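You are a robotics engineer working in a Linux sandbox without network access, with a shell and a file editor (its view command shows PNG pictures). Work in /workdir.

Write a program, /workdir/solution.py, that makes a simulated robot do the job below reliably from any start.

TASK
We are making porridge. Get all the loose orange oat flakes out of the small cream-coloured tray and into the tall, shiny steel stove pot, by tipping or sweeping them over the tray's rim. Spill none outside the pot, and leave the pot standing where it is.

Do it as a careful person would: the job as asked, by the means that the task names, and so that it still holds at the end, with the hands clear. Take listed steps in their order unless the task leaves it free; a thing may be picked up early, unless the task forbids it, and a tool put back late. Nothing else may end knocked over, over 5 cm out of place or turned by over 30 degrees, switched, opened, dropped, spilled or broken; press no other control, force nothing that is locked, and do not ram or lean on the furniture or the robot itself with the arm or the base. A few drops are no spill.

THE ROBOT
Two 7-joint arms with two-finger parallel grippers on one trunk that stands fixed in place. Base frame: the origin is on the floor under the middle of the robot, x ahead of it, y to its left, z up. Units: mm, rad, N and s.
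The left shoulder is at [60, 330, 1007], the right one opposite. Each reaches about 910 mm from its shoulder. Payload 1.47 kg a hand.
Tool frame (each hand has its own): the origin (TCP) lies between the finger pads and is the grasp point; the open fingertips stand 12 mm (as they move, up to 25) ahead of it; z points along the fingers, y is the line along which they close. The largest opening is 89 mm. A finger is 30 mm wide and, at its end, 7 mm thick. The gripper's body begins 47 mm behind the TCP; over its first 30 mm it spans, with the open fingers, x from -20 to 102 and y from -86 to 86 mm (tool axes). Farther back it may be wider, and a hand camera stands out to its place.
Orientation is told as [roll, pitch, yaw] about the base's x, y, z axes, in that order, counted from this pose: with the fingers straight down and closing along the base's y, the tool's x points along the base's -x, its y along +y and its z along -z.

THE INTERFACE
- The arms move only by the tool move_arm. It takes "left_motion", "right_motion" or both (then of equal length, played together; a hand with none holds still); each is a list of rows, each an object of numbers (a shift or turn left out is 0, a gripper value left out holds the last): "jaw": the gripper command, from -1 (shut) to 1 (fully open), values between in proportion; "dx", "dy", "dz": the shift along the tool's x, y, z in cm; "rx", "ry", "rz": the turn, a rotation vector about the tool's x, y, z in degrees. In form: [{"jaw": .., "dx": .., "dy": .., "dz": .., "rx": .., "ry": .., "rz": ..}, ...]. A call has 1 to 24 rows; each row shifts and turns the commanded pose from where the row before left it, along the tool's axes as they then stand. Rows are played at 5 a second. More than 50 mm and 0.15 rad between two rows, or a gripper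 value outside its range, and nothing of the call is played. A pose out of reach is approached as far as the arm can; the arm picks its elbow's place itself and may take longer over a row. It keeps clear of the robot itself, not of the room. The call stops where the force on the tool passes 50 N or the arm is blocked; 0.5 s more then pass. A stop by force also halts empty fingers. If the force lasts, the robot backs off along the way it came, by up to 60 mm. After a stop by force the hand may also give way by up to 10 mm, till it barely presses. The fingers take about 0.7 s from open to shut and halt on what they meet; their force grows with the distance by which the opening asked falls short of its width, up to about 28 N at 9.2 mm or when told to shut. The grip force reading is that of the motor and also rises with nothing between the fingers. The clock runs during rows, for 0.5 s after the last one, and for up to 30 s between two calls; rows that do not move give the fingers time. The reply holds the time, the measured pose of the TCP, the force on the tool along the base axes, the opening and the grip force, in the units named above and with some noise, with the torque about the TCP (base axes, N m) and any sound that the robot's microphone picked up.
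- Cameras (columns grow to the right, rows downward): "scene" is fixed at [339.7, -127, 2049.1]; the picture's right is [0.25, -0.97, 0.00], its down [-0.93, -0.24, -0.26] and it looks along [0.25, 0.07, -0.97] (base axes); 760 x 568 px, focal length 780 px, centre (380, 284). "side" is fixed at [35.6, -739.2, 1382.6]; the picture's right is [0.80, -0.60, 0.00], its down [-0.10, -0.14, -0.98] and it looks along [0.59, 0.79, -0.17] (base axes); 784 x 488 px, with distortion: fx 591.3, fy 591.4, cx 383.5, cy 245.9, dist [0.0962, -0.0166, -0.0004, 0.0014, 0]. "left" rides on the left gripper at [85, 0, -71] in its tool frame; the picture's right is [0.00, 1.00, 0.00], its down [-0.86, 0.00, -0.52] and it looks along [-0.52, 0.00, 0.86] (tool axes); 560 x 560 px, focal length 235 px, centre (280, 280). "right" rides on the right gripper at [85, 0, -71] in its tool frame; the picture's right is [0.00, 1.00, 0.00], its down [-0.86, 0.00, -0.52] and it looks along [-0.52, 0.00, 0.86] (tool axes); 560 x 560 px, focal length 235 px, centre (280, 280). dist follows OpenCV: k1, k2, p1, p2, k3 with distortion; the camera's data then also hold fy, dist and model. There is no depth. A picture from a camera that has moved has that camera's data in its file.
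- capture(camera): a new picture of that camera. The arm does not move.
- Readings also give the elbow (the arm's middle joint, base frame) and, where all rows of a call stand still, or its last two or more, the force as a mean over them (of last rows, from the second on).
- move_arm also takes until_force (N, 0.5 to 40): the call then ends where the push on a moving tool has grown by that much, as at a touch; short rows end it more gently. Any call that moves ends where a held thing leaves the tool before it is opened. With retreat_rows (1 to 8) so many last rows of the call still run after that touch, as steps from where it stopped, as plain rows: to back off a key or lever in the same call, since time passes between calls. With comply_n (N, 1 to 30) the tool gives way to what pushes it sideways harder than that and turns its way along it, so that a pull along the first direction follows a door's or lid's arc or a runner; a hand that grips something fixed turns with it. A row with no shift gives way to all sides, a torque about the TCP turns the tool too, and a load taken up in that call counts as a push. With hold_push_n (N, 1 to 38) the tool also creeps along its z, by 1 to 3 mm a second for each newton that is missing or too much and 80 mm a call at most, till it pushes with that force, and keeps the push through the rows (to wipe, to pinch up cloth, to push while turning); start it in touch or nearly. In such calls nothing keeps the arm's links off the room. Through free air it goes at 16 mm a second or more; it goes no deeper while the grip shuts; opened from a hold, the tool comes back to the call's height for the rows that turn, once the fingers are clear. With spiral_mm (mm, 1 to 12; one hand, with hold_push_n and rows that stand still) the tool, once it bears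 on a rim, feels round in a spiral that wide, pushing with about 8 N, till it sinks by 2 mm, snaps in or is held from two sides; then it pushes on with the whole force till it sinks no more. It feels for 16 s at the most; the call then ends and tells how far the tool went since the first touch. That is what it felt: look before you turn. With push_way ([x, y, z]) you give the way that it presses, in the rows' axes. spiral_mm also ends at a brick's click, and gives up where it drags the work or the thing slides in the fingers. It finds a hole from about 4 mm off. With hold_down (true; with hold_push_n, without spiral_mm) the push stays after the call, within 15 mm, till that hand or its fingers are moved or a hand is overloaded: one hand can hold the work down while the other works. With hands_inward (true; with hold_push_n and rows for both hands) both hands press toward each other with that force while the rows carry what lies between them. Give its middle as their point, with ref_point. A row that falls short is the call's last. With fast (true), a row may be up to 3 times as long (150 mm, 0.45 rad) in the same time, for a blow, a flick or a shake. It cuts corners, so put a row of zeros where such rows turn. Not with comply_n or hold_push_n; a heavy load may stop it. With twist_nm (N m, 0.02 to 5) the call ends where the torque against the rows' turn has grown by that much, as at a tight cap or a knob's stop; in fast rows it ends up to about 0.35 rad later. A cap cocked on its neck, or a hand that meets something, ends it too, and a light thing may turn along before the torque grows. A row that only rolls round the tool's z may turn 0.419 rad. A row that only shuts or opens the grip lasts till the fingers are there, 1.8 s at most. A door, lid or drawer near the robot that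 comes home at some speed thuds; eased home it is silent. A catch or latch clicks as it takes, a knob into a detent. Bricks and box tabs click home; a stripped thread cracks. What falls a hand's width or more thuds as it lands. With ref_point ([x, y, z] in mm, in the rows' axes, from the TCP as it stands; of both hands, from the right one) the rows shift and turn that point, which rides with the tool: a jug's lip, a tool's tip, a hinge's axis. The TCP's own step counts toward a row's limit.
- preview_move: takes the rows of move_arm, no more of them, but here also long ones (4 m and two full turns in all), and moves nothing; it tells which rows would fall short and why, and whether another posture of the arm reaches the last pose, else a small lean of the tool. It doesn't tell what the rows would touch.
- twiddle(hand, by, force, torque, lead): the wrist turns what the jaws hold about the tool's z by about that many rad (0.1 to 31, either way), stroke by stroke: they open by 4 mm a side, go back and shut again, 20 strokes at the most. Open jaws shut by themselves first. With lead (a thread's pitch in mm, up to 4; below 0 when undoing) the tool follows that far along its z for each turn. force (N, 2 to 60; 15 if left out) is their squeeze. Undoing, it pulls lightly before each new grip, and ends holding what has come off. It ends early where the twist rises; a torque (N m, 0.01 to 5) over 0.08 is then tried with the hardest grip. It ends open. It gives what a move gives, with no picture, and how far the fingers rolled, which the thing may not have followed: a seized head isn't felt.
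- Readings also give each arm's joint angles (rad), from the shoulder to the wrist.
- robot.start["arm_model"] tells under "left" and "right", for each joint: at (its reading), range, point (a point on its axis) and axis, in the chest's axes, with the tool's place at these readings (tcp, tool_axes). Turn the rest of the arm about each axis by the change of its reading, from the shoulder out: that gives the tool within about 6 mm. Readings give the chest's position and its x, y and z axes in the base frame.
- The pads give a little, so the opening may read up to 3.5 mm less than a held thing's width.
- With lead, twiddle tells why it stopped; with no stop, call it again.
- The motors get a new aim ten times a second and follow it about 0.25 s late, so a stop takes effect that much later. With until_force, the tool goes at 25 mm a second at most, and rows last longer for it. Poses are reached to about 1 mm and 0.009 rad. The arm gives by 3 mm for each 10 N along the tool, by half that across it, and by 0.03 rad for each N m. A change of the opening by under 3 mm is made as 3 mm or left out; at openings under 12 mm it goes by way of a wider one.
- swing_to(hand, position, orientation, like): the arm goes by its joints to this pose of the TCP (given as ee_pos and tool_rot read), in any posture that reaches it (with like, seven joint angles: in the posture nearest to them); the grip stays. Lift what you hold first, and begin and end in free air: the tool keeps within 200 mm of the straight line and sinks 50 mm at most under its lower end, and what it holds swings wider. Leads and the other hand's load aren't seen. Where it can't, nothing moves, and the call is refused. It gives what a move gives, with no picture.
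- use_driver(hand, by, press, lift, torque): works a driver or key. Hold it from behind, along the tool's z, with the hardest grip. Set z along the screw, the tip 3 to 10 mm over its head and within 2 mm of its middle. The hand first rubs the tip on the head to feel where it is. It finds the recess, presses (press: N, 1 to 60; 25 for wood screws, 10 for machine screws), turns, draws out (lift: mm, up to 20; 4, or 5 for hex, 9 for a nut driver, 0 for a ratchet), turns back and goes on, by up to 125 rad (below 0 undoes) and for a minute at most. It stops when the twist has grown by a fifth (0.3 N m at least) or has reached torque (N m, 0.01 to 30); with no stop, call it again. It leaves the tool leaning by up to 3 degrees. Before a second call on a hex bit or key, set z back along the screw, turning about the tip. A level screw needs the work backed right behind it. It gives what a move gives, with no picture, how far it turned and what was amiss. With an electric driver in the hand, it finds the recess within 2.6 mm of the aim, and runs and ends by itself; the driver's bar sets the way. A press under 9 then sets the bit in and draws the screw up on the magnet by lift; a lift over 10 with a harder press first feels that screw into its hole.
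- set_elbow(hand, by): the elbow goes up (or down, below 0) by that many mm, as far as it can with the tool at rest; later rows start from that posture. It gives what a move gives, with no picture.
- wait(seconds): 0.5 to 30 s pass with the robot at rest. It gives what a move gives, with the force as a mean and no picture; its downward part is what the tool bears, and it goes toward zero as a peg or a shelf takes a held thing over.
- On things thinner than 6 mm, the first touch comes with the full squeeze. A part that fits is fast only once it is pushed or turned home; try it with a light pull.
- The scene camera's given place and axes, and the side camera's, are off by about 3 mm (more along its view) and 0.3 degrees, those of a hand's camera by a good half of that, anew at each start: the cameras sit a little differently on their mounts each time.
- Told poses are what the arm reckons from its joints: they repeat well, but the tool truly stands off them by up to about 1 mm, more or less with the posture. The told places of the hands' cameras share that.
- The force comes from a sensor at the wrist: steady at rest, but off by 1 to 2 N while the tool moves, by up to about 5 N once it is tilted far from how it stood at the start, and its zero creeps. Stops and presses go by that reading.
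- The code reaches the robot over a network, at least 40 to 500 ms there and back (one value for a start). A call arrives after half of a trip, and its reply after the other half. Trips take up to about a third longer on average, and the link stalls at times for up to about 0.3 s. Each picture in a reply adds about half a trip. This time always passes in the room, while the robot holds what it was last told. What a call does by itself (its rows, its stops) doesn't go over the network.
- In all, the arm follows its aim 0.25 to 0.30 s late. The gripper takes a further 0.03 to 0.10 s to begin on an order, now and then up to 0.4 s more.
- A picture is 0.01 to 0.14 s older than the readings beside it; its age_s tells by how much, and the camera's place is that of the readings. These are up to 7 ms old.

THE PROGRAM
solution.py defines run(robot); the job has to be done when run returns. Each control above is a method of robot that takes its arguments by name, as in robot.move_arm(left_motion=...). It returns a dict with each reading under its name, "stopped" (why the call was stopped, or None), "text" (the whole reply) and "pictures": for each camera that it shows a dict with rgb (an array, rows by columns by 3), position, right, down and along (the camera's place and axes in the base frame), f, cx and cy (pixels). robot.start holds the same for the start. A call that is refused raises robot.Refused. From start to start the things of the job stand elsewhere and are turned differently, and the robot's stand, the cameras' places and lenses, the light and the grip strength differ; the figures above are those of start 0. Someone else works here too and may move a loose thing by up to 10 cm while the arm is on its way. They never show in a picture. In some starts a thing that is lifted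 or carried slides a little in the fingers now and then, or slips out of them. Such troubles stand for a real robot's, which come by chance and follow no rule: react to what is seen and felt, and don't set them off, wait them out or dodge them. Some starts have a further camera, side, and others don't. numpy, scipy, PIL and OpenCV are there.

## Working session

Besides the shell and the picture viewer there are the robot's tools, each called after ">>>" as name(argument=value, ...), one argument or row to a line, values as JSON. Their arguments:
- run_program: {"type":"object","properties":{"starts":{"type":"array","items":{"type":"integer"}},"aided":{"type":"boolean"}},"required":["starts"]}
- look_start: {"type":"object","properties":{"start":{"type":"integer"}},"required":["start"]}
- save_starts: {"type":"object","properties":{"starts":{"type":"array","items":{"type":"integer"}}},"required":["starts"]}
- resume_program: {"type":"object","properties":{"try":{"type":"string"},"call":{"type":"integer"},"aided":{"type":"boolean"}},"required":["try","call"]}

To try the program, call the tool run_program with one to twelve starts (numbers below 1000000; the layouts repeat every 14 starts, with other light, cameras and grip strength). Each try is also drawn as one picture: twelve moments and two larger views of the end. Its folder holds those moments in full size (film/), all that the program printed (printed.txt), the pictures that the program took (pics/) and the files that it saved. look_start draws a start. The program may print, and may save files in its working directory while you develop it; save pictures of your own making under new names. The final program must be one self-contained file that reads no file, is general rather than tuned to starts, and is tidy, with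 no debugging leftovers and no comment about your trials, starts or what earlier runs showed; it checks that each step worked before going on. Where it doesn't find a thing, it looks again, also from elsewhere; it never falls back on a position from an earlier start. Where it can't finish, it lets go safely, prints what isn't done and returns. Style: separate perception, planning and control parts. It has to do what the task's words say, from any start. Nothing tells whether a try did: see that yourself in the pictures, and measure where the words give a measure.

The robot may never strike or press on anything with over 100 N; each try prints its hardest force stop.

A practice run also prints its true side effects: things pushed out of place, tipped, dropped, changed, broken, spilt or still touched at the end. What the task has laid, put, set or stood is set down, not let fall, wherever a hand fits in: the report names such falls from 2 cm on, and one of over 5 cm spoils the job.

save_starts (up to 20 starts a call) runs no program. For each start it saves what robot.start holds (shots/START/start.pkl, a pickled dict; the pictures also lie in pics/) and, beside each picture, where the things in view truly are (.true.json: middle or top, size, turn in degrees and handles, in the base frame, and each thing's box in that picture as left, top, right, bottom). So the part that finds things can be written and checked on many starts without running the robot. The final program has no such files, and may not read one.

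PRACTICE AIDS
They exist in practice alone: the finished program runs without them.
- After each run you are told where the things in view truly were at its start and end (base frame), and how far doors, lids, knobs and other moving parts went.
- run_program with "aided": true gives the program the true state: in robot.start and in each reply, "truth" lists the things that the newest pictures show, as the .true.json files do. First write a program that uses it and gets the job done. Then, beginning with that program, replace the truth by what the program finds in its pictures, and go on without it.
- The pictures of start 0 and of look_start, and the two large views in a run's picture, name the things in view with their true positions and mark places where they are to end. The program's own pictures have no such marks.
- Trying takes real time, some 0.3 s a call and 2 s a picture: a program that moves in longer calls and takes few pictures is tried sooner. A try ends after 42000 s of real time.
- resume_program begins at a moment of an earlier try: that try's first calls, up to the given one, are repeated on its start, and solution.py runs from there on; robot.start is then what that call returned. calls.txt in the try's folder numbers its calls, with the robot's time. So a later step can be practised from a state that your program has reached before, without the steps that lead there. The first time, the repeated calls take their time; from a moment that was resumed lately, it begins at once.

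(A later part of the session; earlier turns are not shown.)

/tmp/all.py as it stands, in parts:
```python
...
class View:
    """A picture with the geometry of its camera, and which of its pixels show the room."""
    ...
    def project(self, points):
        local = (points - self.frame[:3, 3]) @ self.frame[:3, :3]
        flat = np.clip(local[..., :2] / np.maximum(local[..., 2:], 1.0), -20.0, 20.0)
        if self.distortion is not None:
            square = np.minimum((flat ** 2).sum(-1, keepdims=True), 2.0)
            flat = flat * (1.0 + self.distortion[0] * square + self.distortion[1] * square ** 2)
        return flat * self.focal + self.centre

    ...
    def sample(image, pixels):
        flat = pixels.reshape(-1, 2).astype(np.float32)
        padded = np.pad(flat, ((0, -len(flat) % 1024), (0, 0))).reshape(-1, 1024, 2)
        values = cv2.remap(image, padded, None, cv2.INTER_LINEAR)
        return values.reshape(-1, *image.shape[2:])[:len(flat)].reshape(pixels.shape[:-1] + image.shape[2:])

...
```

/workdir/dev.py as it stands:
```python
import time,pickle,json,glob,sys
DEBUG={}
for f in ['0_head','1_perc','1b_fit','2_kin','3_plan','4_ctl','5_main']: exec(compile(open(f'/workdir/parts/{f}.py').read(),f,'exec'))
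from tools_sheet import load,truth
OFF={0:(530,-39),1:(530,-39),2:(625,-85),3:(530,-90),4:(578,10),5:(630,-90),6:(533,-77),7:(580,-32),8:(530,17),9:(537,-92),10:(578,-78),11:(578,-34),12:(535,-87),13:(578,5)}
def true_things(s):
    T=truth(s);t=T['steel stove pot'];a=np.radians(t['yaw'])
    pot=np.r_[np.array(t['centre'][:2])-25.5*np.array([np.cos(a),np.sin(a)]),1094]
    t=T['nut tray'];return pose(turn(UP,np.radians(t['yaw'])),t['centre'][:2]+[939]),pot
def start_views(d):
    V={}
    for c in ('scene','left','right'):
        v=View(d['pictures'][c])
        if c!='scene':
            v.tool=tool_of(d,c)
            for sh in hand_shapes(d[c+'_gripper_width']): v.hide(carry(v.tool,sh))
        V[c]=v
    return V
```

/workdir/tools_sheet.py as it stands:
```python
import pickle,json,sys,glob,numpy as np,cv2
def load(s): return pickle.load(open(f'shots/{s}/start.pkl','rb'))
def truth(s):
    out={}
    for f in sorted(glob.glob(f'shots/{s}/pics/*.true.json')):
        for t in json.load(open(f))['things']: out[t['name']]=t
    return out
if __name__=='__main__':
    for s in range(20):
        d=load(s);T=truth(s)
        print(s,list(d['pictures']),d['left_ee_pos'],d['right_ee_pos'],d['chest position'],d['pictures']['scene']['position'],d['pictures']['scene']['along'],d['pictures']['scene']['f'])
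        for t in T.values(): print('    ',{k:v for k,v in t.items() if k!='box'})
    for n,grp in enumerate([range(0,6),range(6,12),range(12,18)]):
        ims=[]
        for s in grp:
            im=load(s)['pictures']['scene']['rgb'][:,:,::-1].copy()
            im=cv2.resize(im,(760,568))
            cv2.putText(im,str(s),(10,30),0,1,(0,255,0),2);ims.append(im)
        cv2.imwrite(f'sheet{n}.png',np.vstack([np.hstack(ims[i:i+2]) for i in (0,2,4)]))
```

```bash
cd /workdir; ls runs/007_start18; for s in 18; do echo == $s; grep -v '^    [0-9]' runs/007_start$s/debug.txt | cut -c1-200; done; echo == 23; cut -c1-220 runs/007_start23/debug.txt
```

```text
calls.txt
debug.txt
film
film.png
pics
printed.txt
solution.py
== 18
survey [582.  16. 904.] [ 737.4 -102.3 1094. ] [642.4 225.7] 128.6 5868 1.0 0.9
plan left [1. 0. 0.] [-0. -1. -0.] [ 25. 219.] 3.95 [672. 196.]
tray (array([641.8, 227.6]), np.float64(128.7)) 0.96 2.4
confirm pot None []
confirm pot [ 737.4 -102.3 1094. ] [(91, 120, 48.7, [737.4, -102.3]), (27, 120, 48.8, [705.0, -177.7]), (21, 120, 48.4, [691.5, -173.9])]
tray (array([642.3, 227.7]), np.float64(128.7)) 0.93 -0.7
calibrate [ 0.7 -0.8  0.3] 0.9 [-1.3 -1.1 -0.2] [0.3 0.5 0.1]
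grip 0.6 0.8 0.82 3.4 [-0.3 -0.   2.3] [ 0.  -1.1 -0. ]
grip 0.57 0.8 0.84 4.7 [-1.9 -0.   4.2] [ 0.   0.2 -0. ]
survey [582.  16. 904.] [ 737.4 -102.3 1094. ] [672.  193.8] 40.9 5603 1.0 0.89
plan right [ 0. -1.  0.] [ 1.  0. -0.] [ 55. -89.] 0.36 Pour(corner=array([1., 1.]), heading=np.float64(2.0943951023931953), swing=np.float64(0.0))
tray (array([670., 197.]), np.float64(41.0)) 0.98 1.2
confirm pot None []
confirm pot [ 737.3 -102.4 1094. ] [(93, 120, 48.7, [737.3, -102.4]), (24, 120, 48.9, [704.8, -177.7]), (21, 120, 48.3, [691.1, -173.8])]
tray (array([670.5, 198.1]), np.float64(41.0)) 1.0 0.8
calibrate [ 1.2 -1.4 -0.4] 0.96 [ 0.2 -1.8  1.4] [ 0.1 -0.6  0.1]
grip 0.84 0.0 [-0. -0.  0.] [-0.  0. -0.]
grip 0.25 0.22 0.75 14.4 [-4.1  0.   4.9] [-0.  -4.7  0. ]
pour 0.16 Pour(corner=array([1., 1.]), heading=np.float64(1.8849555921538759), swing=np.float64(0.0))
grip 0.84 0.0 [-0.  0.  0.] [ 0.  0. -0.]
pot [ 737.  -100.9 1094. ] [(49, 49, 49.3, [737.0, -100.9])]
tilt 55.0
grip 0.51 0.74 0.84 6.8 [-0.9  0.   5.6] [-0.  -0.9  0. ]
pot [ 737.7 -100.6 1094. ] [(66, 70, 49.1, [737.7, -100.6])]
tilt 70.0
grip 0.86 0.0 [-0.  0. -0.] [0. 0. 0.]
pot [ 737.2 -100.9 1094. ] [(67, 74, 49.5, [737.2, -100.9])]
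tilt 80.0
grip 0.83 0.0 [0. 0. 0.] [0. 0. 0.]
pot [ 737.6 -101.3 1094. ] [(59, 70, 49.7, [737.6, -101.3]), (26, 89, 45.8, [808.5, -67.8])]
tilt 92.0
grip 0.8 0.84 0.74 0.0 [-0.  0.  0.] [0. 0. 0.]
tilt 104.0
grip 0.7 0.75 0.65 0.0 [-0.  0.  0.] [0. 0. 0.]
tilt 118.0
grip 0.49 0.47 0.5 0.0 [-0.  0.  0.] [0. 0. 0.]
tilt 155.0
grip 0.51 0.83 0.86 4.3 [ 1.2 -0.  -4. ] [0.  0.1 0. ]
grip 0.73 0.75 0.78 0.0 [0. 0. 0.] [-0.  0. -0.]
flakes left 0 0.15
grip 0.7 0.91 0.95 1.2 [-0.8 -0.   0.9] [0. 0. 0.]
survey [582.  16. 904.] [ 737.1 -102.8 1094. ] [670.5 195.1] 40.7 0 0.0 0.28
plan left [1. 0. 0.] [-0. -1. -0.] [  25. -189.] 0.79 [641.46811092 227.16773575]
tray (array([671.8, 196.4]), np.float64(40.7)) 0.98 2.6
confirm pot None []
confirm pot [ 737.1 -102.9 1094. ] [(97, 120, 48.8, [737.1, -102.9]), (30, 120, 49.0, [705.1, -177.5]), (30, 120, 47.8, [686.2, -141.1])]
tray None 0.1 -2.8
survey [582.  16. 904.] [ 737.  -102.6 1094. ] [667.7 105.1] 41.1 0 0.0 0.25
plan left [1. 0. 0.] [-0. -1. -0.] [  25. -189.] 0.79 [641.46811092 227.16773575]
tray (array([668.7, 106.2]), np.float64(41.3)) 0.98 2.6
confirm pot None []
confirm pot [ 737.  -102.7 1094. ] [(85, 120, 48.9, [737.0, -102.7]), (31, 120, 48.8, [705.0, -177.7]), (22, 120, 48.0, [686.0, -141.1])]
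tray (array([669. , 105.8]), np.float64(41.1)) 0.96 -0.4
calibrate [0.2 0.2 0.4] 0.91 [-0.4  0.3  0. ] [ 0.3  0.2 -0. ]
grip 0.79 0.83 0.9 0.0 [0. 0. 0.] [ 0. -0.  0.]
grip 0.26 0.47 0.7 10.0 [-3.4 -0.   8.6] [ 0.  -0.7 -0. ]
survey [582.  16. 904.] [ 737.1 -102.8 1094. ] [641.5 226.6] 128.9 0 0.0 0.24
plan
== 23
survey [524. -78. 904.] [ 635.5 -258.1 1094. ] [630.8 105.2] 113.5 6592 1.0 0.86
plan right [-1.  0.  0.] [ 0. -1.  0.] [  40. -156.] 1.88 Pour(corner=array([ 1., -1.]), heading=np.float64(1.4660765716752369), swing=np.float64(0.0))
    6.1 l 8 [340.0, 460.1, 1307.1] [-0.853, -0.239, 0.29, 1.227, 0.087, 2.143, 1.922] [-0.5, 0.2, 0.2] 88.9 0.1 
    7.7 r 3 [266.6, -177.8, 1344.8] [0.867, -0.251, -0.145, 1.08, -0.049, 2.311, -2.447] [0.0, -0.1, 0.2] 27.6 0.0 
    11.1 r 14 [457.8, -69.5, 1256.5] [0.667, -0.148, -0.042, 1.471, -0.082, 1.482, -1.161] [0.3, 0.0, 0.7] 27.6 0.1 
    14.5 r 14 [648.7, 39.1, 1171.1] [0.642, 0.274, -0.066, 1.415, -0.136, 0.764, 0.239] [1.1, 0.2, 1.4] 27.6 0.1 
tray (array([636.2,  99.3]), np.float64(113.6)) 0.91 1.6
confirm pot None []
confirm pot [ 635.4 -258.1 1094. ] [(102, 120, 49.2, [635.4, -258.1]), (25, 120, 50.5, [658.8, -162.9]), (25, 120, 52.1, [629.8, -157.4])]
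    18.2 r 12 [655.0, 32.9, 989.2] [0.642, 0.372, -0.103, 1.801, -0.216, 0.279, 0.335] [1.3, 0.3, 1.5] 27.6 0.0 
tray (array([636.5,  99.9]), np.float64(113.5)) 0.94 0.5
    21.2 r 11 [653.6, 33.2, 944.0] [0.665, 0.436, -0.133, 1.841, -0.243, 0.183, 0.384] [1.1, 0.5, 1.4] 27.6 0.0 
    22.8 r 3 [653.9, 33.0, 945.2] [0.663, 0.435, -0.133, 1.841, -0.241, 0.185, 0.384] [0.7, -0.2, 1.5] 2.9 19.3 
calibrate [ 0.  -0.  -0.2] 0.93 [-1.1 -0.   0.8] [-0.2 -1.  -0.1]
    24.6 r 5 [655.1, 33.4, 956.5] [0.66, 0.421, -0.126, 1.826, -0.237, 0.215, 0.374] [0.9, 0.3, 0.0] 3.1 19.2 
grip 0.91 0.0 [-0. -0.  0.] [-0. -0. -0.]
    27.9 r 13 [654.6, 32.9, 1169.9] [0.609, 0.284, -0.044, 1.398, -0.136, 0.775, 0.232] [1.0, 0.2, 0.0] 3.1 19.7 
grip 0.67 0.87 0.84 1.5 [-0.6  0.   1.2] [-0.   0.3  0. ]
pour 1.61 Pour(corner=array([ 1., -1.]), heading=np.float64(1.4660765716752369), swing=np.float64(0.0))
    33.5 r 23 [668.2, -363.4, 1232.8] [0.164, 0.194, -0.216, 1.21, -0.061, 1.281, -0.862] [0.3, 1.1, -0.5] 3.1 19.4 
grip 0.79 0.78 0.73 0.0 [ 0.  0. -0.] [-0. -0.  0.]
pot [ 641.5 -263.4 1094. ] [(48, 52, 48.8, [641.5, -263.4])]
    35.3 r 3 [666.8, -367.7, 1233.0] [0.159, 0.188, -0.22, 1.216, -0.058, 1.279, -0.871] [0.4, 1.0, 0.0] 3.1 19.1 
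    39.9 r 20 [656.6, -339.0, 1246.9] [0.33, 0.208, -0.194, 1.182, -0.459, 1.382, -0.764] [-0.3, 2.0, 0.5] 2.9 19.8 
tilt 55.0
grip 0.85 0.0 [ 0.  0. -0.] [-0.  0. -0.]
pot [ 640.9 -262.9 1094. ] [(45, 47, 49.6, [640.9, -262.9])]
    44.0 r 16 [692.7, -302.5, 1231.2] [0.501, 0.429, -0.3, 0.997, -0.646, 1.463, -0.75] [-0.2, 2.5, 0.7] 2.9 19.1 
tilt 70.0
grip 0.66 0.8 0.84 2.7 [-1.4 -0.   0.4] [-0.   2.1  0. ]
pot None []
    48.9 r 19 [695.6, -277.0, 1216.0] [0.6, 0.52, -0.333, 0.976, -0.799, 1.529, -0.714] [-0.3, 2.9, 1.3] 2.9 19.3 
tilt 80.0
grip 0.77 0.82 0.76 0.0 [-0. -0.  0.] [-0.  0. -0.]
pot None []
    54.0 r 20 [698.7, -251.2, 1205.2] [0.684, 0.62, -0.372, 0.949, -0.939, 1.587, -0.716] [-0.1, 3.3, 1.5] 2.9 19.9 
tilt 92.0
grip 0.62 0.74 0.73 0.0 [-0. -0.  0.] [-0.  0. -0.]
    58.9 r 20 [700.3, -227.2, 1190.6] [0.759, 0.709, -0.414, 0.969, -1.073, 1.627, -0.717] [0.2, 3.5, 2.9] 3.1 19.2 
tilt 104.0
grip 0.39 0.66 0.69 23.7 [ -1.5  -0.  -10.2] [ 0.  14.9 -0. ]
    64.5 r 23 [702.8, -232.8, 1187.8] [0.712, 0.984, -0.494, 0.66, -1.126, 1.798, -0.799] [0.7, 6.0, 3.0] 3.1 19.3 
    69.7 r 23 [706.6, -212.4, 1181.2] [0.719, 1.15, -0.579, 0.553, -1.227, 1.84, -0.869] [1.8, 6.3, 2.4] 3.1 19.4 
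tilt 118.0
grip 0.46 0.74 0.8 14.4 [ 0.3 -0.   3.5] [  0.  -12.1  -0. ]
    74.6 r 20 [708.7, -182.8, 1183.2] [0.885, 0.956, -0.599, 0.981, -1.363, 1.689, -0.81] [1.7, 3.9, 3.1] 3.1 19.3 
    79.2 r 20 [710.6, -158.9, 1162.8] [0.953, 1.049, -0.689, 1.117, -1.543, 1.7, -0.801] [2.4, 4.3, 3.5] 3.1 19.4 
tilt 155.0
grip 0.71 0.82 0.94 8.0 [ 0.4 -0.   3.7] [ 0.  -5.1 -0. ]
    84.2 r 20 [700.0, -228.9, 1206.1] [0.763, 0.719, -0.435, 0.929, -1.073, 1.634, -0.754] [2.3, 5.4, 12.8] 6.8 22.3 
    88.8 r 20 [667.6, -368.1, 1230.5] [0.209, 0.188, -0.291, 1.23, -0.016, 1.265, -0.88] [0.1, 0.9, 0.3] 2.9 19.1 
grip 0.21 0.75 0.79 5.2 [-0.6  0.   2.4] [-0.  -2.8  0. ]
flakes left 0 0.07
    94.5 r 23 [654.8, 33.6, 1172.4] [0.604, 0.26, -0.037, 1.456, -0.148, 0.698, 0.243] [1.5, -0.1, 0.1] 3.1 19.2 
    97.5 r 12 [654.6, 32.3, 991.9] [0.627, 0.361, -0.093, 1.834, -0.269, 0.218, 0.377] [1.7, 0.7, 0.4] 3.1 19.2 
grip 0.74 0.97 0.98 1.9 [ 0.7  0.  -0.2] [-0.  -1.8  0. ]
    100.2 r 9 [654.1, 33.7, 958.2] [0.702, 0.414, -0.19, 1.885, -0.34, 0.084, 0.478] [1.6, 0.3, 0.7] 3.1 19.3 
    102.5 r 9 [654.7, 33.3, 945.4] [0.696, 0.436, -0.187, 1.885, -0.337, 0.068, 0.482] [1.7, 0.8, 2.5] 3.1 19.6 stopped in row 8 (right hand): the force on the tool changed by as much as was asked; the commanded pose now
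    103.9 r 3 [654.6, 33.3, 945.4] [0.696, 0.436, -0.187, 1.887, -0.337, 0.066, 0.482] [1.3, 0.4, 2.1] 28.1 0.2 
    107.1 r 13 [653.0, 33.4, 1163.8] [0.6, 0.237, -0.033, 1.525, -0.175, 0.625, 0.267] [1.5, 0.2, 1.7] 28.1 0.1 
    111.0 r 15 [496.2, -213.1, 1235.2] [0.642, -0.337, -0.023, 1.861, -0.764, 1.368, 1.859] [0.3, 2.5, 2.1] 28.1 0.1 
    114.6 r 15 [340.8, -460.3, 1307.7] [0.293, -0.269, -0.494, 1.22, -0.152, 2.152, 2.169] [0.0, 0.6, 0.0] 28.1 0.1 
survey [524. -78. 904.] [ 633.4 -260.6 1094. ] [632.5 106.3] 113.0 0 0.0 0.23
plan
```

```bash
cd /workdir; cat > ends.py <<'EOF'
# ends.py RUN : the hob in the last scene picture of each try of that run
from dev import *
import os,re
ims=[]
for d in sorted(glob.glob(f'runs/{sys.argv[1]}_start*'),key=lambda d:int(d.split('start')[1])):
    s=int(d.split('start')[1]);f=sorted(glob.glob(d+'/pics/*scene.png'))[-1]
    p=json.load(open(f[:-3]+'json' if os.path.exists(f[:-3]+'json') else d+'/pics/000_scene.json'));p['rgb']=cv2.imread(f)[:,:,::-1]
    v=View(p);hx,hy=OFF[s%14]
    y,x=np.meshgrid(np.linspace(hy+380,hy-440,560),np.linspace(hx+400,hx-110,350))
    im=v.sample(p['rgb'].astype(np.float32),v.project(np.dstack([x,y,0*x+904])))
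    im=np.ascontiguousarray((255*(im/255)**.7)[...,::-1].astype(np.uint8));cv2.putText(im,str(s),(5,20),0,.7,(0,255,0),2);ims.append(im)
while len(ims)%3: ims.append(0*ims[0])
cv2.imwrite('v.png',np.vstack([np.hstack(ims[i:i+3]) for i in range(0,len(ims),3)]))
EOF
cat runs/007_start15/pics/000_scene.json | head -c 600; python3 ends.py 007
```

```text
{"position": [722.0, -147.9, 2001.4], "right": [0.5878, 0.809, 0.0], "down": [0.7578, -0.5507, -0.3499], "along": [-0.2831, 0.2057, -0.9368], "f": 697.4, "cx": 380.0, "cy": 284.0, "age_s": 0.053}
```

```bash
cd /workdir && ls && wc -l parts/*.py && cat build.sh
```

```text
build.sh
dev.py
ends.py
exp1.py
geo.py
mont.py
parts
parts_v1
pics
runs
sheet0.png
sheet1.png
sheet2.png
shots
solution.py
start0
t1.py
t10.py
t11.py
t12.py
t13.py
t14.py
t15.py
t2.py
t3.py
t4.py
t5.py
t6.py
t7.py
t8.py
t9.py
tools_sheet.py
v.png
v2.png
  115 parts/0_head.py
  183 parts/1_perc.py
  180 parts/1b_fit.py
   51 parts/2_kin.py
  371 parts/3_plan.py
  107 parts/4_ctl.py
  330 parts/5_main.py
 1337 total
#!/bin/bash
# build.sh [final]
cd /workdir
cat parts/0_head.py parts/1_perc.py parts/1b_fit.py parts/2_kin.py parts/3_plan.py parts/4_ctl.py parts/5_main.py > /tmp/all.py
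if [ "$1" = final ]; then grep -v '# DEBUG$' /tmp/all.py > solution.py; else
sed -e '/# DEBUG$/s/print(/dprint(/' -e 's/^HANDS = /DEBUG = {}\ndef dprint(*a):\n    print(*a, file=open("debug.txt", "a"))\nHANDS = /' /tmp/all.py > solution.py; fi
python3 -c "import ast;ast.parse(open('solution.py').read())" && wc -l solution.py
```

View /workdir/v.png

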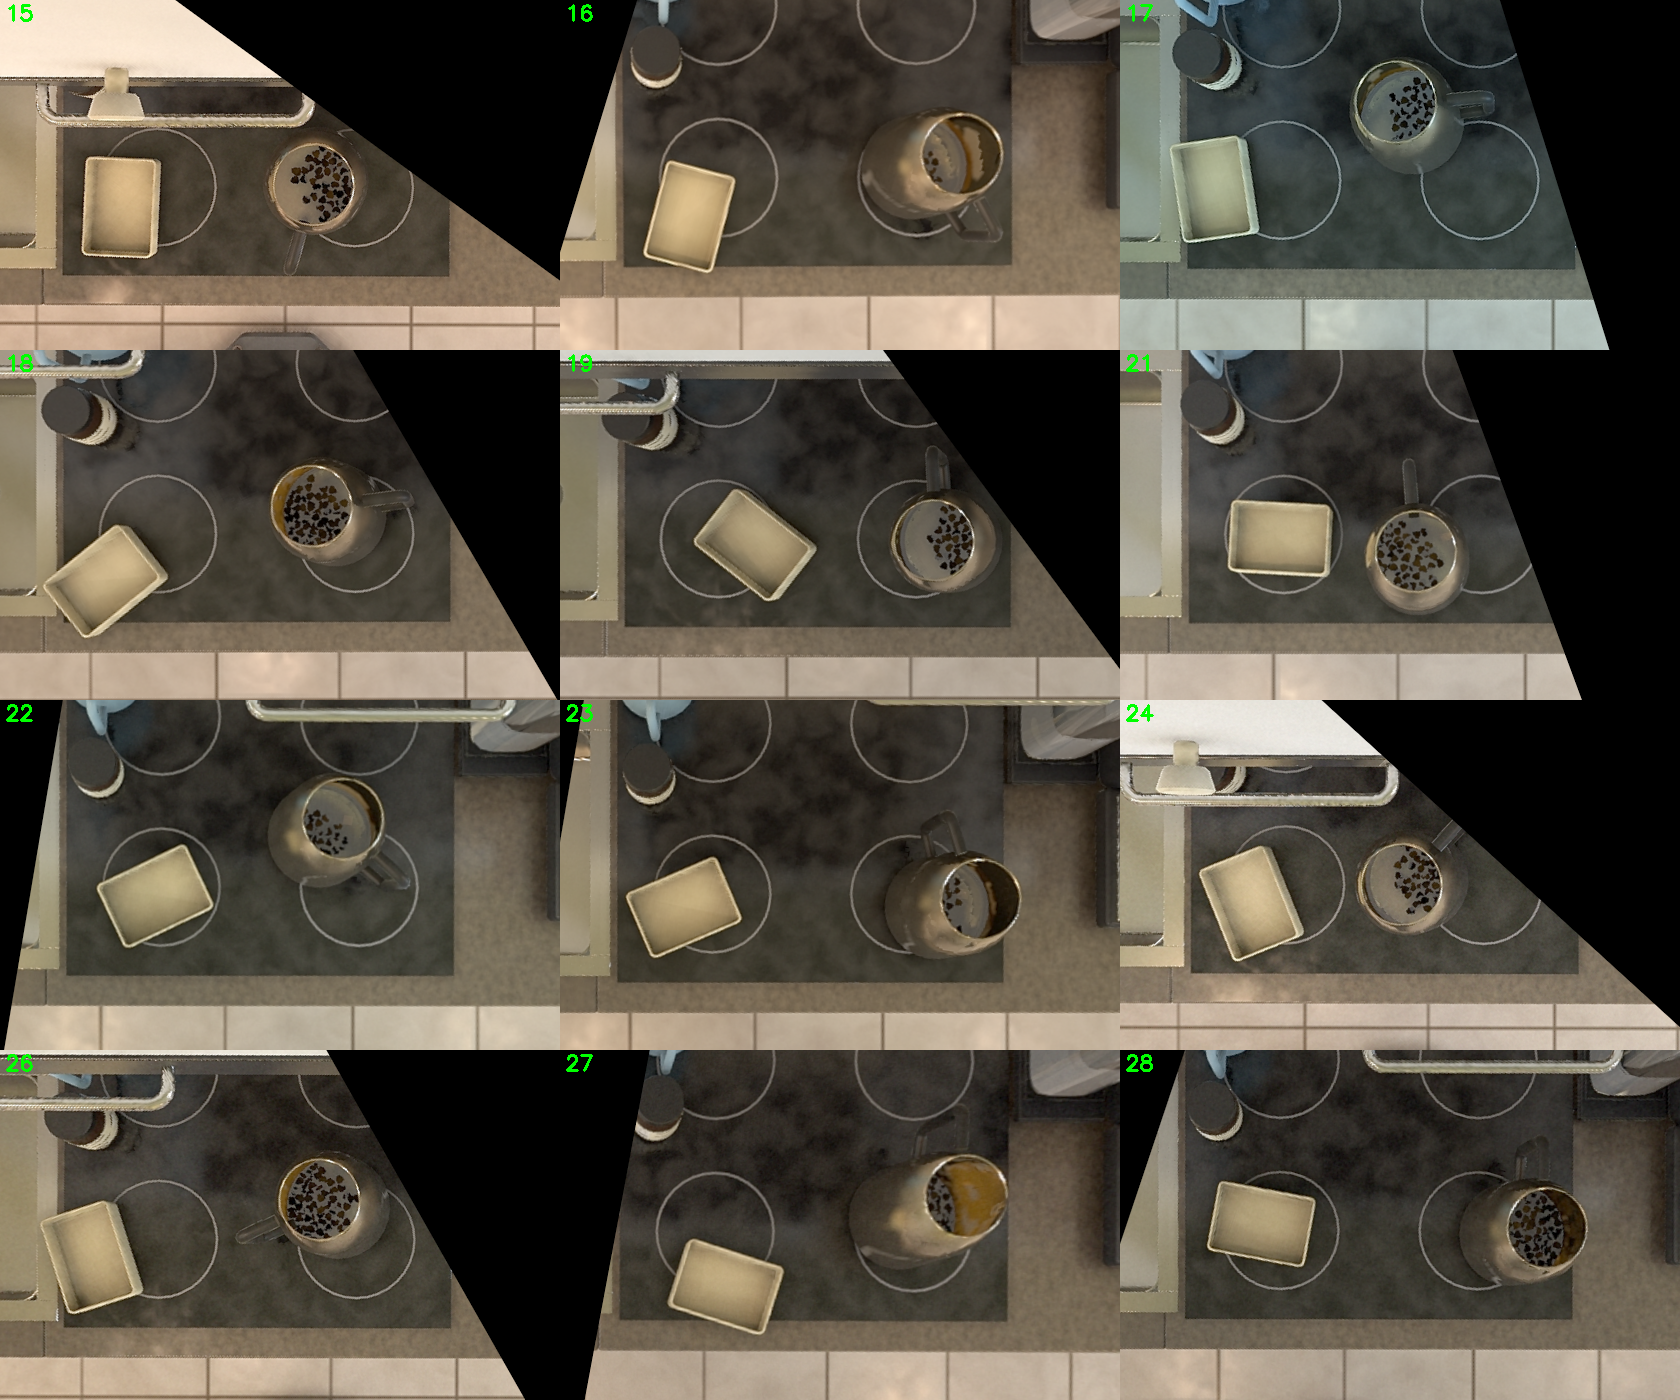

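```bash
cd /workdir && cat parts/0_head.py parts/1_perc.py
```

```text
"""Tip the oat flakes from the cream tray into the steel pot.

One hand pinches a wall of the tray, carries it to the pot, rolls a corner of it
into the pot's mouth until it is empty, and sets it back where it stood.
Poses are 4x4 matrices in the base frame; lengths are in mm and angles in rad.
"""
from dataclasses import dataclass, replace
from itertools import product

import cv2
import numpy as np
from scipy import ndimage, optimize
from scipy.spatial.transform import Rotation

# ======================================================================================
# What is known of the things, and geometry
# ======================================================================================

HANDS = ("left", "right")
WORKTOP_Z = 904.0

# The tray's frame lies in the middle of its rim, x along its length and z upward.
TRAY_HALF = np.array([70.0, 50.0])
TRAY_HEIGHT = 35.0
TRAY_WALL = 3.5
TRAY_CORNER = 6.0

# The pot is told by the middle of its mouth.
POT_HEIGHT = 190.0
POT_MOUTH = 49.0
POT_BELLY = 73.0
POT_HANDLE = 125.0
HANDLE_DROP = 14.0

# Boxes round what stands near the hob and hangs over it. Their x and y count from the
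# middle of the hob's front edge and their z from the worktop.
FIXTURES = np.array([
    [(525, -2000, 0), (700, 2000, 1200)],      # back wall
    [(195, -320, 625), (600, 300, 1200)],      # cooker hood with its handle
    [(205, 285, 465), (600, 2000, 1200)],      # wall cupboards, left
    [(205, -2000, 465), (600, -310, 1200)],    # wall cupboards, right
    [(290, -420, 0), (480, -290, 370)],        # water tank
    [(230, -730, 0), (530, -400, 390)],        # coffee machine
    [(120, -660, 170), (240, -440, 340)],      # its spouts
    [(75, -730, 0), (270, -435, 50)],          # its drip tray
    [(262, 202, 0), (328, 270, 92)],           # jar
    [(330, 160, 0), (505, 290, 200)],          # jug
], float)

UP = np.array([0.0, 0.0, 1.0])
FINGERS_DOWN = np.diag([-1.0, 1.0, -1.0])


def pose(rotation=None, position=(0.0, 0.0, 0.0)):
    """The pose, or the stack of poses, with these rotations and positions."""
    rotation = np.eye(3) if rotation is None else np.asarray(rotation)
    position = np.asarray(position, float)
    out = np.zeros(np.broadcast_shapes(rotation.shape[:-2], position.shape[:-1]) + (4, 4))
    out[..., :3, :3], out[..., :3, 3], out[..., 3, 3] = rotation, position, 1.0
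    return out


def turn(axis, angle):
    """The rotation matrices about one unit axis by any array of angles."""
    x, y, z = axis
    cross = np.array([[0.0, -z, y], [z, 0.0, -x], [-y, x, 0.0]])
    angle = np.asarray(angle, float)[..., None, None]
    return np.eye(3) + np.sin(angle) * cross + (1.0 - np.cos(angle)) * (cross @ cross)


def carry(frame, points):
    """Points (n, 3) given in a frame, or in each of a stack of frames, as the parent has them."""
    return np.asarray(points) @ np.swapaxes(frame[..., :3, :3], -1, -2) + frame[..., None, :3, 3]


def shifted(frame, shift):
    return pose(frame[..., :3, :3], frame[..., :3, 3] + shift)


def rotvec(matrix):
    return Rotation.from_matrix(matrix).as_rotvec()


def gap(a, b):
    """The distance and the angle between two poses."""
    return np.linalg.norm(a[:3, 3] - b[:3, 3]), np.linalg.norm(rotvec(a[:3, :3].T @ b[:3, :3]))


def heading_of(frame):
    return np.arctan2(frame[..., 1, 0], frame[..., 0, 0])


def wrap(angle):
    return (angle + np.pi) % (2.0 * np.pi) - np.pi


def tray_outline(inset=0.0, spacing=4.0, z=0.0):
    """Points round the tray, so far inside its outer face, and their outward normals."""
    points, normals = [], []
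    straight = TRAY_HALF - TRAY_CORNER
    for quarter, signs in enumerate([(1, 1), (-1, 1), (-1, -1), (1, -1)]):
        centre = straight * signs
        for angle in (quarter + np.array([0.25, 0.5, 0.75])) * np.pi / 2.0:
            points.append(centre)
            normals.append([np.cos(angle), np.sin(angle)])
        normal = np.round([np.cos((quarter + 1) * np.pi / 2.0), np.sin((quarter + 1) * np.pi / 2.0)])
        length = 2.0 * straight[quarter % 2]
        for along in np.linspace(0.0, length, int(length / spacing) + 1):
            points.append(centre + along * np.array([-normal[1], normal[0]]))
            normals.append(normal)
    normals = np.array(normals)
    points = np.array(points) + normals * (TRAY_CORNER - inset)
    return np.c_[points, np.full(len(points), z)], np.c_[normals, np.zeros(len(points))]


# ======================================================================================
# Perception
# ======================================================================================

# The part of the worktop that is searched: x and y of the cells of a view from above.
CELL = 2.0
GRID_X = np.arange(380.0, 1160.0, CELL)
GRID_Y = np.arange(-560.0, 520.0, CELL)
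CELLS = np.stack(np.meshgrid(GRID_X, GRID_Y, indexing="ij"), -1)

# The hob's cooking rings, counted from the middle of its front edge.
RING_RADIUS = 86.0
RING_CENTRES = np.array([(130.0, 146.0), (130.0, -146.0), (380.0, 146.0), (380.0, -146.0)])


def box_corners(x, y, z):
    return np.array(list(product(x, y, z)), float)


def hand_shapes(opening):
    """Convex parts of the hand that its own camera sees, in the tool's frame."""
    shapes = [box_corners((-25, 29), (-40, 40), (-62, -49))]
    for side in (-1.0, 1.0):
        face = side * opening / 2.0
        shapes.append(box_corners((-18, 17), (face - 2.5 * side, face + 9.5 * side), (-30, 27)))
        shapes.append(box_corners((-18, 17), (face - 2.5 * side, face + 15.0 * side), (-36, 6)))
        shapes.append(np.vstack([box_corners((-10, 10), (face, face + 24.0 * side), (-45, -22)),
                                 box_corners((-10, 10), (face + 5.0 * side, face + 54.0 * side), (-62, -48))]))
    return shapes


def camera_frame(picture):
    axes = np.c_[picture["right"], picture["down"], picture["along"]]
    return pose(Rotation.from_matrix(axes).as_matrix(), picture["position"])


class View:
    """A picture with the geometry of its camera, and which of its pixels show the room."""

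    def __init__(self, picture):
        self.frame = camera_frame(picture)
        self.focal = np.array([picture["f"], picture.get("fy", picture["f"])])
        self.centre = np.array([picture["cx"], picture["cy"]]) - 0.5
        self.distortion = picture.get("dist")
        self.colour = cv2.GaussianBlur(picture["rgb"].astype(np.float32), (0, 0), 0.7) + 15.0
        self.shade = np.log(self.colour).mean(2)
        self.free = np.zeros(self.shade.shape, np.float32)
        self.free[3:-3, 3:-3] = 1.0
        self.tool = None

    def project(self, points):
        local = (points - self.frame[:3, 3]) @ self.frame[:3, :3]
        flat = np.clip(local[..., :2] / np.maximum(local[..., 2:], 1.0), -20.0, 20.0)
        if self.distortion is not None:
            square = np.minimum((flat ** 2).sum(-1, keepdims=True), 2.0)
            flat = flat * (1.0 + self.distortion[0] * square + self.distortion[1] * square ** 2)
        return flat * self.focal + self.centre

    def hide(self, points):
        """Leave out the pixels that a convex thing with these corners covers."""
        cv2.fillConvexPoly(self.free, cv2.convexHull(self.project(points).round().astype(np.int32)), 0.0)

    def hide_tray(self, tray):
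        self.hide(carry(tray, box_corners(*np.outer(TRAY_HALF + 3.0, (-1, 1)), (-TRAY_HEIGHT, 2.0))))

    @staticmethod
    def sample(image, pixels):
        flat = pixels.reshape(-1, 2).astype(np.float32)
        padded = np.pad(flat, ((0, -len(flat) % 1024), (0, 0))).reshape(-1, 1024, 2)
        values = cv2.remap(image, padded, None, cv2.INTER_LINEAR)
        return values.reshape(-1, *image.shape[2:])[:len(flat)].reshape(pixels.shape[:-1] + image.shape[2:])

    def sees(self, pixels):
        return self.sample(self.free, pixels) > 0.99

    def from_above(self, z):
        """The shade of the level plane at this height on the search grid, and where it is seen."""
        pixels = self.project(np.dstack([CELLS, np.full(CELLS.shape[:2], z)]))
        return self.sample(self.shade, pixels), self.sees(pixels)


def moved(image, cells):
    """The image read so many cells (down, right) further on."""
    shift = np.array([[1.0, 0.0, -cells[1]], [0.0, 1.0, -cells[0]]])
    return cv2.warpAffine(image, shift, image.shape[::-1])


def ring_votes(view, z, radius, width):
    """For each cell, how much of a thin bright ring round it is seen at this height, from 0 to 1."""
    shade, seen = view.from_above(z)
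    seen = cv2.erode(seen.astype(np.float32), np.ones((5, 5)))
    votes = np.zeros_like(shade)
    angles = np.linspace(0.0, np.pi, 24, endpoint=False)
    for angle in angles:
        out = np.array([np.cos(angle), np.sin(angle)])
        along = np.array([-out[1], out[0]])
        line = sum(moved(shade, along * step) for step in (-1.5, 0.0, 1.5)) / 3.0
        inner, outer = line - moved(line, -out * width / CELL), line - moved(line, out * width / CELL)
        ridge = np.maximum(np.minimum(inner, outer) + 0.15 * (inner + outer) - 0.015, 0.0)
        ridge = ridge / (ridge + 0.08) * seen
        votes += moved(ridge, out * radius / CELL) + moved(ridge, -out * radius / CELL)
    return votes / (2.0 * len(angles))


def peak(scores):
    """The x and y of the best cell, and its score."""
    best = np.unravel_index(np.argmax(scores), scores.shape)
    return CELLS[best], float(scores[best])


def cells_near(point, radius):
    return np.linalg.norm(CELLS - point[:2], axis=-1) < radius


def open_cells(hob):
    """The cells of the worktop round the hob where nothing else stands."""
    local = CELLS - hob[:2]
    free = (local[..., 0] > -20.0) & (np.abs(local[..., 1]) < 430.0)
    for low, high in FIXTURES[FIXTURES[:, 0, 2] <= 0.0, :, :2]:
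        free &= ~((local > low - 20.0) & (local < high + 20.0)).all(-1)
    return free


def find_hob(views):
    """The middle of the hob's front edge, from its rings, or None."""
    votes = sum(ring_votes(view, WORKTOP_Z, RING_RADIUS, 5.0) for view in views)
    total = ndimage.maximum_filter(sum(moved(votes, centre / CELL) for centre in RING_CENTRES), 4)
    total = cv2.GaussianBlur(total, (0, 0), 1.5) - cv2.GaussianBlur(total, (0, 0), 15.0)
    place, score = peak(total)
    runner_up = peak(np.where(cells_near(place, 40.0), 0.0, total))[1]
    DEBUG.update(hob=score, hob2=runner_up)  # DEBUG
    return np.r_[place, WORKTOP_Z] if score > max(0.25, 1.2 * runner_up) else None


def pot_guesses(view, hob, allowed):
    """The likeliest places of the pot's mouth among the allowed cells."""
    votes = ring_votes(view, WORKTOP_Z + POT_HEIGHT, POT_MOUTH, 3.5)
    scores = np.where(allowed, votes - cv2.GaussianBlur(votes, (0, 0), 8.0), 0.0)
    eye = view.frame[:3, 3]
    shrink = 1.0 - POT_HEIGHT / (eye[2] - WORKTOP_Z)
    if abs(RING_RADIUS * shrink - POT_MOUTH) < 9.0:
        # From this height the hob's rings look as large as the pot's rim.
        for centre in hob[:2] + RING_CENTRES:
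            scores[cells_near(eye[:2] + (centre - eye[:2]) * shrink, 16.0)] = 0.0
    for _ in range(3):
        place, score = peak(scores)
        if score > 0.07:
            yield np.r_[place, WORKTOP_Z + POT_HEIGHT]
        scores[cells_near(place, 12.0)] = 0.0


def standing_tray(x, y, heading):
    return pose(turn(UP, heading), np.stack(np.broadcast_arrays(x, y, WORKTOP_Z + TRAY_HEIGHT), -1))


def tray_guess(view, allowed):
    """The pose of the tray where it stands on the worktop, to a cell's width, or None."""
    shade, seen = view.from_above(WORKTOP_Z + TRAY_HEIGHT)
    seen = cv2.erode(seen.astype(np.float32), np.ones((5, 5)))
    headings = np.radians(np.arange(0.0, 180.0, 3.0))
    half = TRAY_HALF - TRAY_WALL / 2.0
    sides = []
    for heading in headings:
        out = np.array([np.cos(heading), np.sin(heading)])
        ridge = 2.0 * shade - moved(shade, out * 4.0 / CELL) - moved(shade, -out * 4.0 / CELL)
        ridge = np.clip(ridge, -0.3, 0.6) * seen
        along = np.array([-out[1], out[0]]) / CELL
        stretch = sum(moved(ridge, along * step) for step in (-8.0, -4.0, 0.0, 4.0, 8.0)) / 5.0
        sides.append([np.sqrt(np.maximum(sum(moved(stretch, along * step) for step in steps) / len(steps), 0.0))
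                      for steps in ((-30.0, -10.0, 10.0, 30.0), (-50.0, -30.0, -10.0, 10.0, 30.0, 50.0))])
    best = (0.0, None)
    for k, heading in enumerate(headings):
        length = np.array([np.cos(heading), np.sin(heading)]) / CELL
        width = np.array([-length[1], length[0]])
        ends, flanks = sides[k][0], sides[(k + len(headings) // 2) % len(headings)][1]
        four = [moved(ends, s * half[0] * length) for s in (-1, 1)] + [moved(flanks, s * half[1] * width) for s in (-1, 1)]
        place, score = peak(np.where(allowed, (sum(four) - np.maximum.reduce(four)) / 3.0, 0.0))
        if score > best[0]:
            best = (score, standing_tray(*place, heading))
    DEBUG.update(tray=best[0])  # DEBUG
    return best[1] if best[0] > 0.3 else None
```

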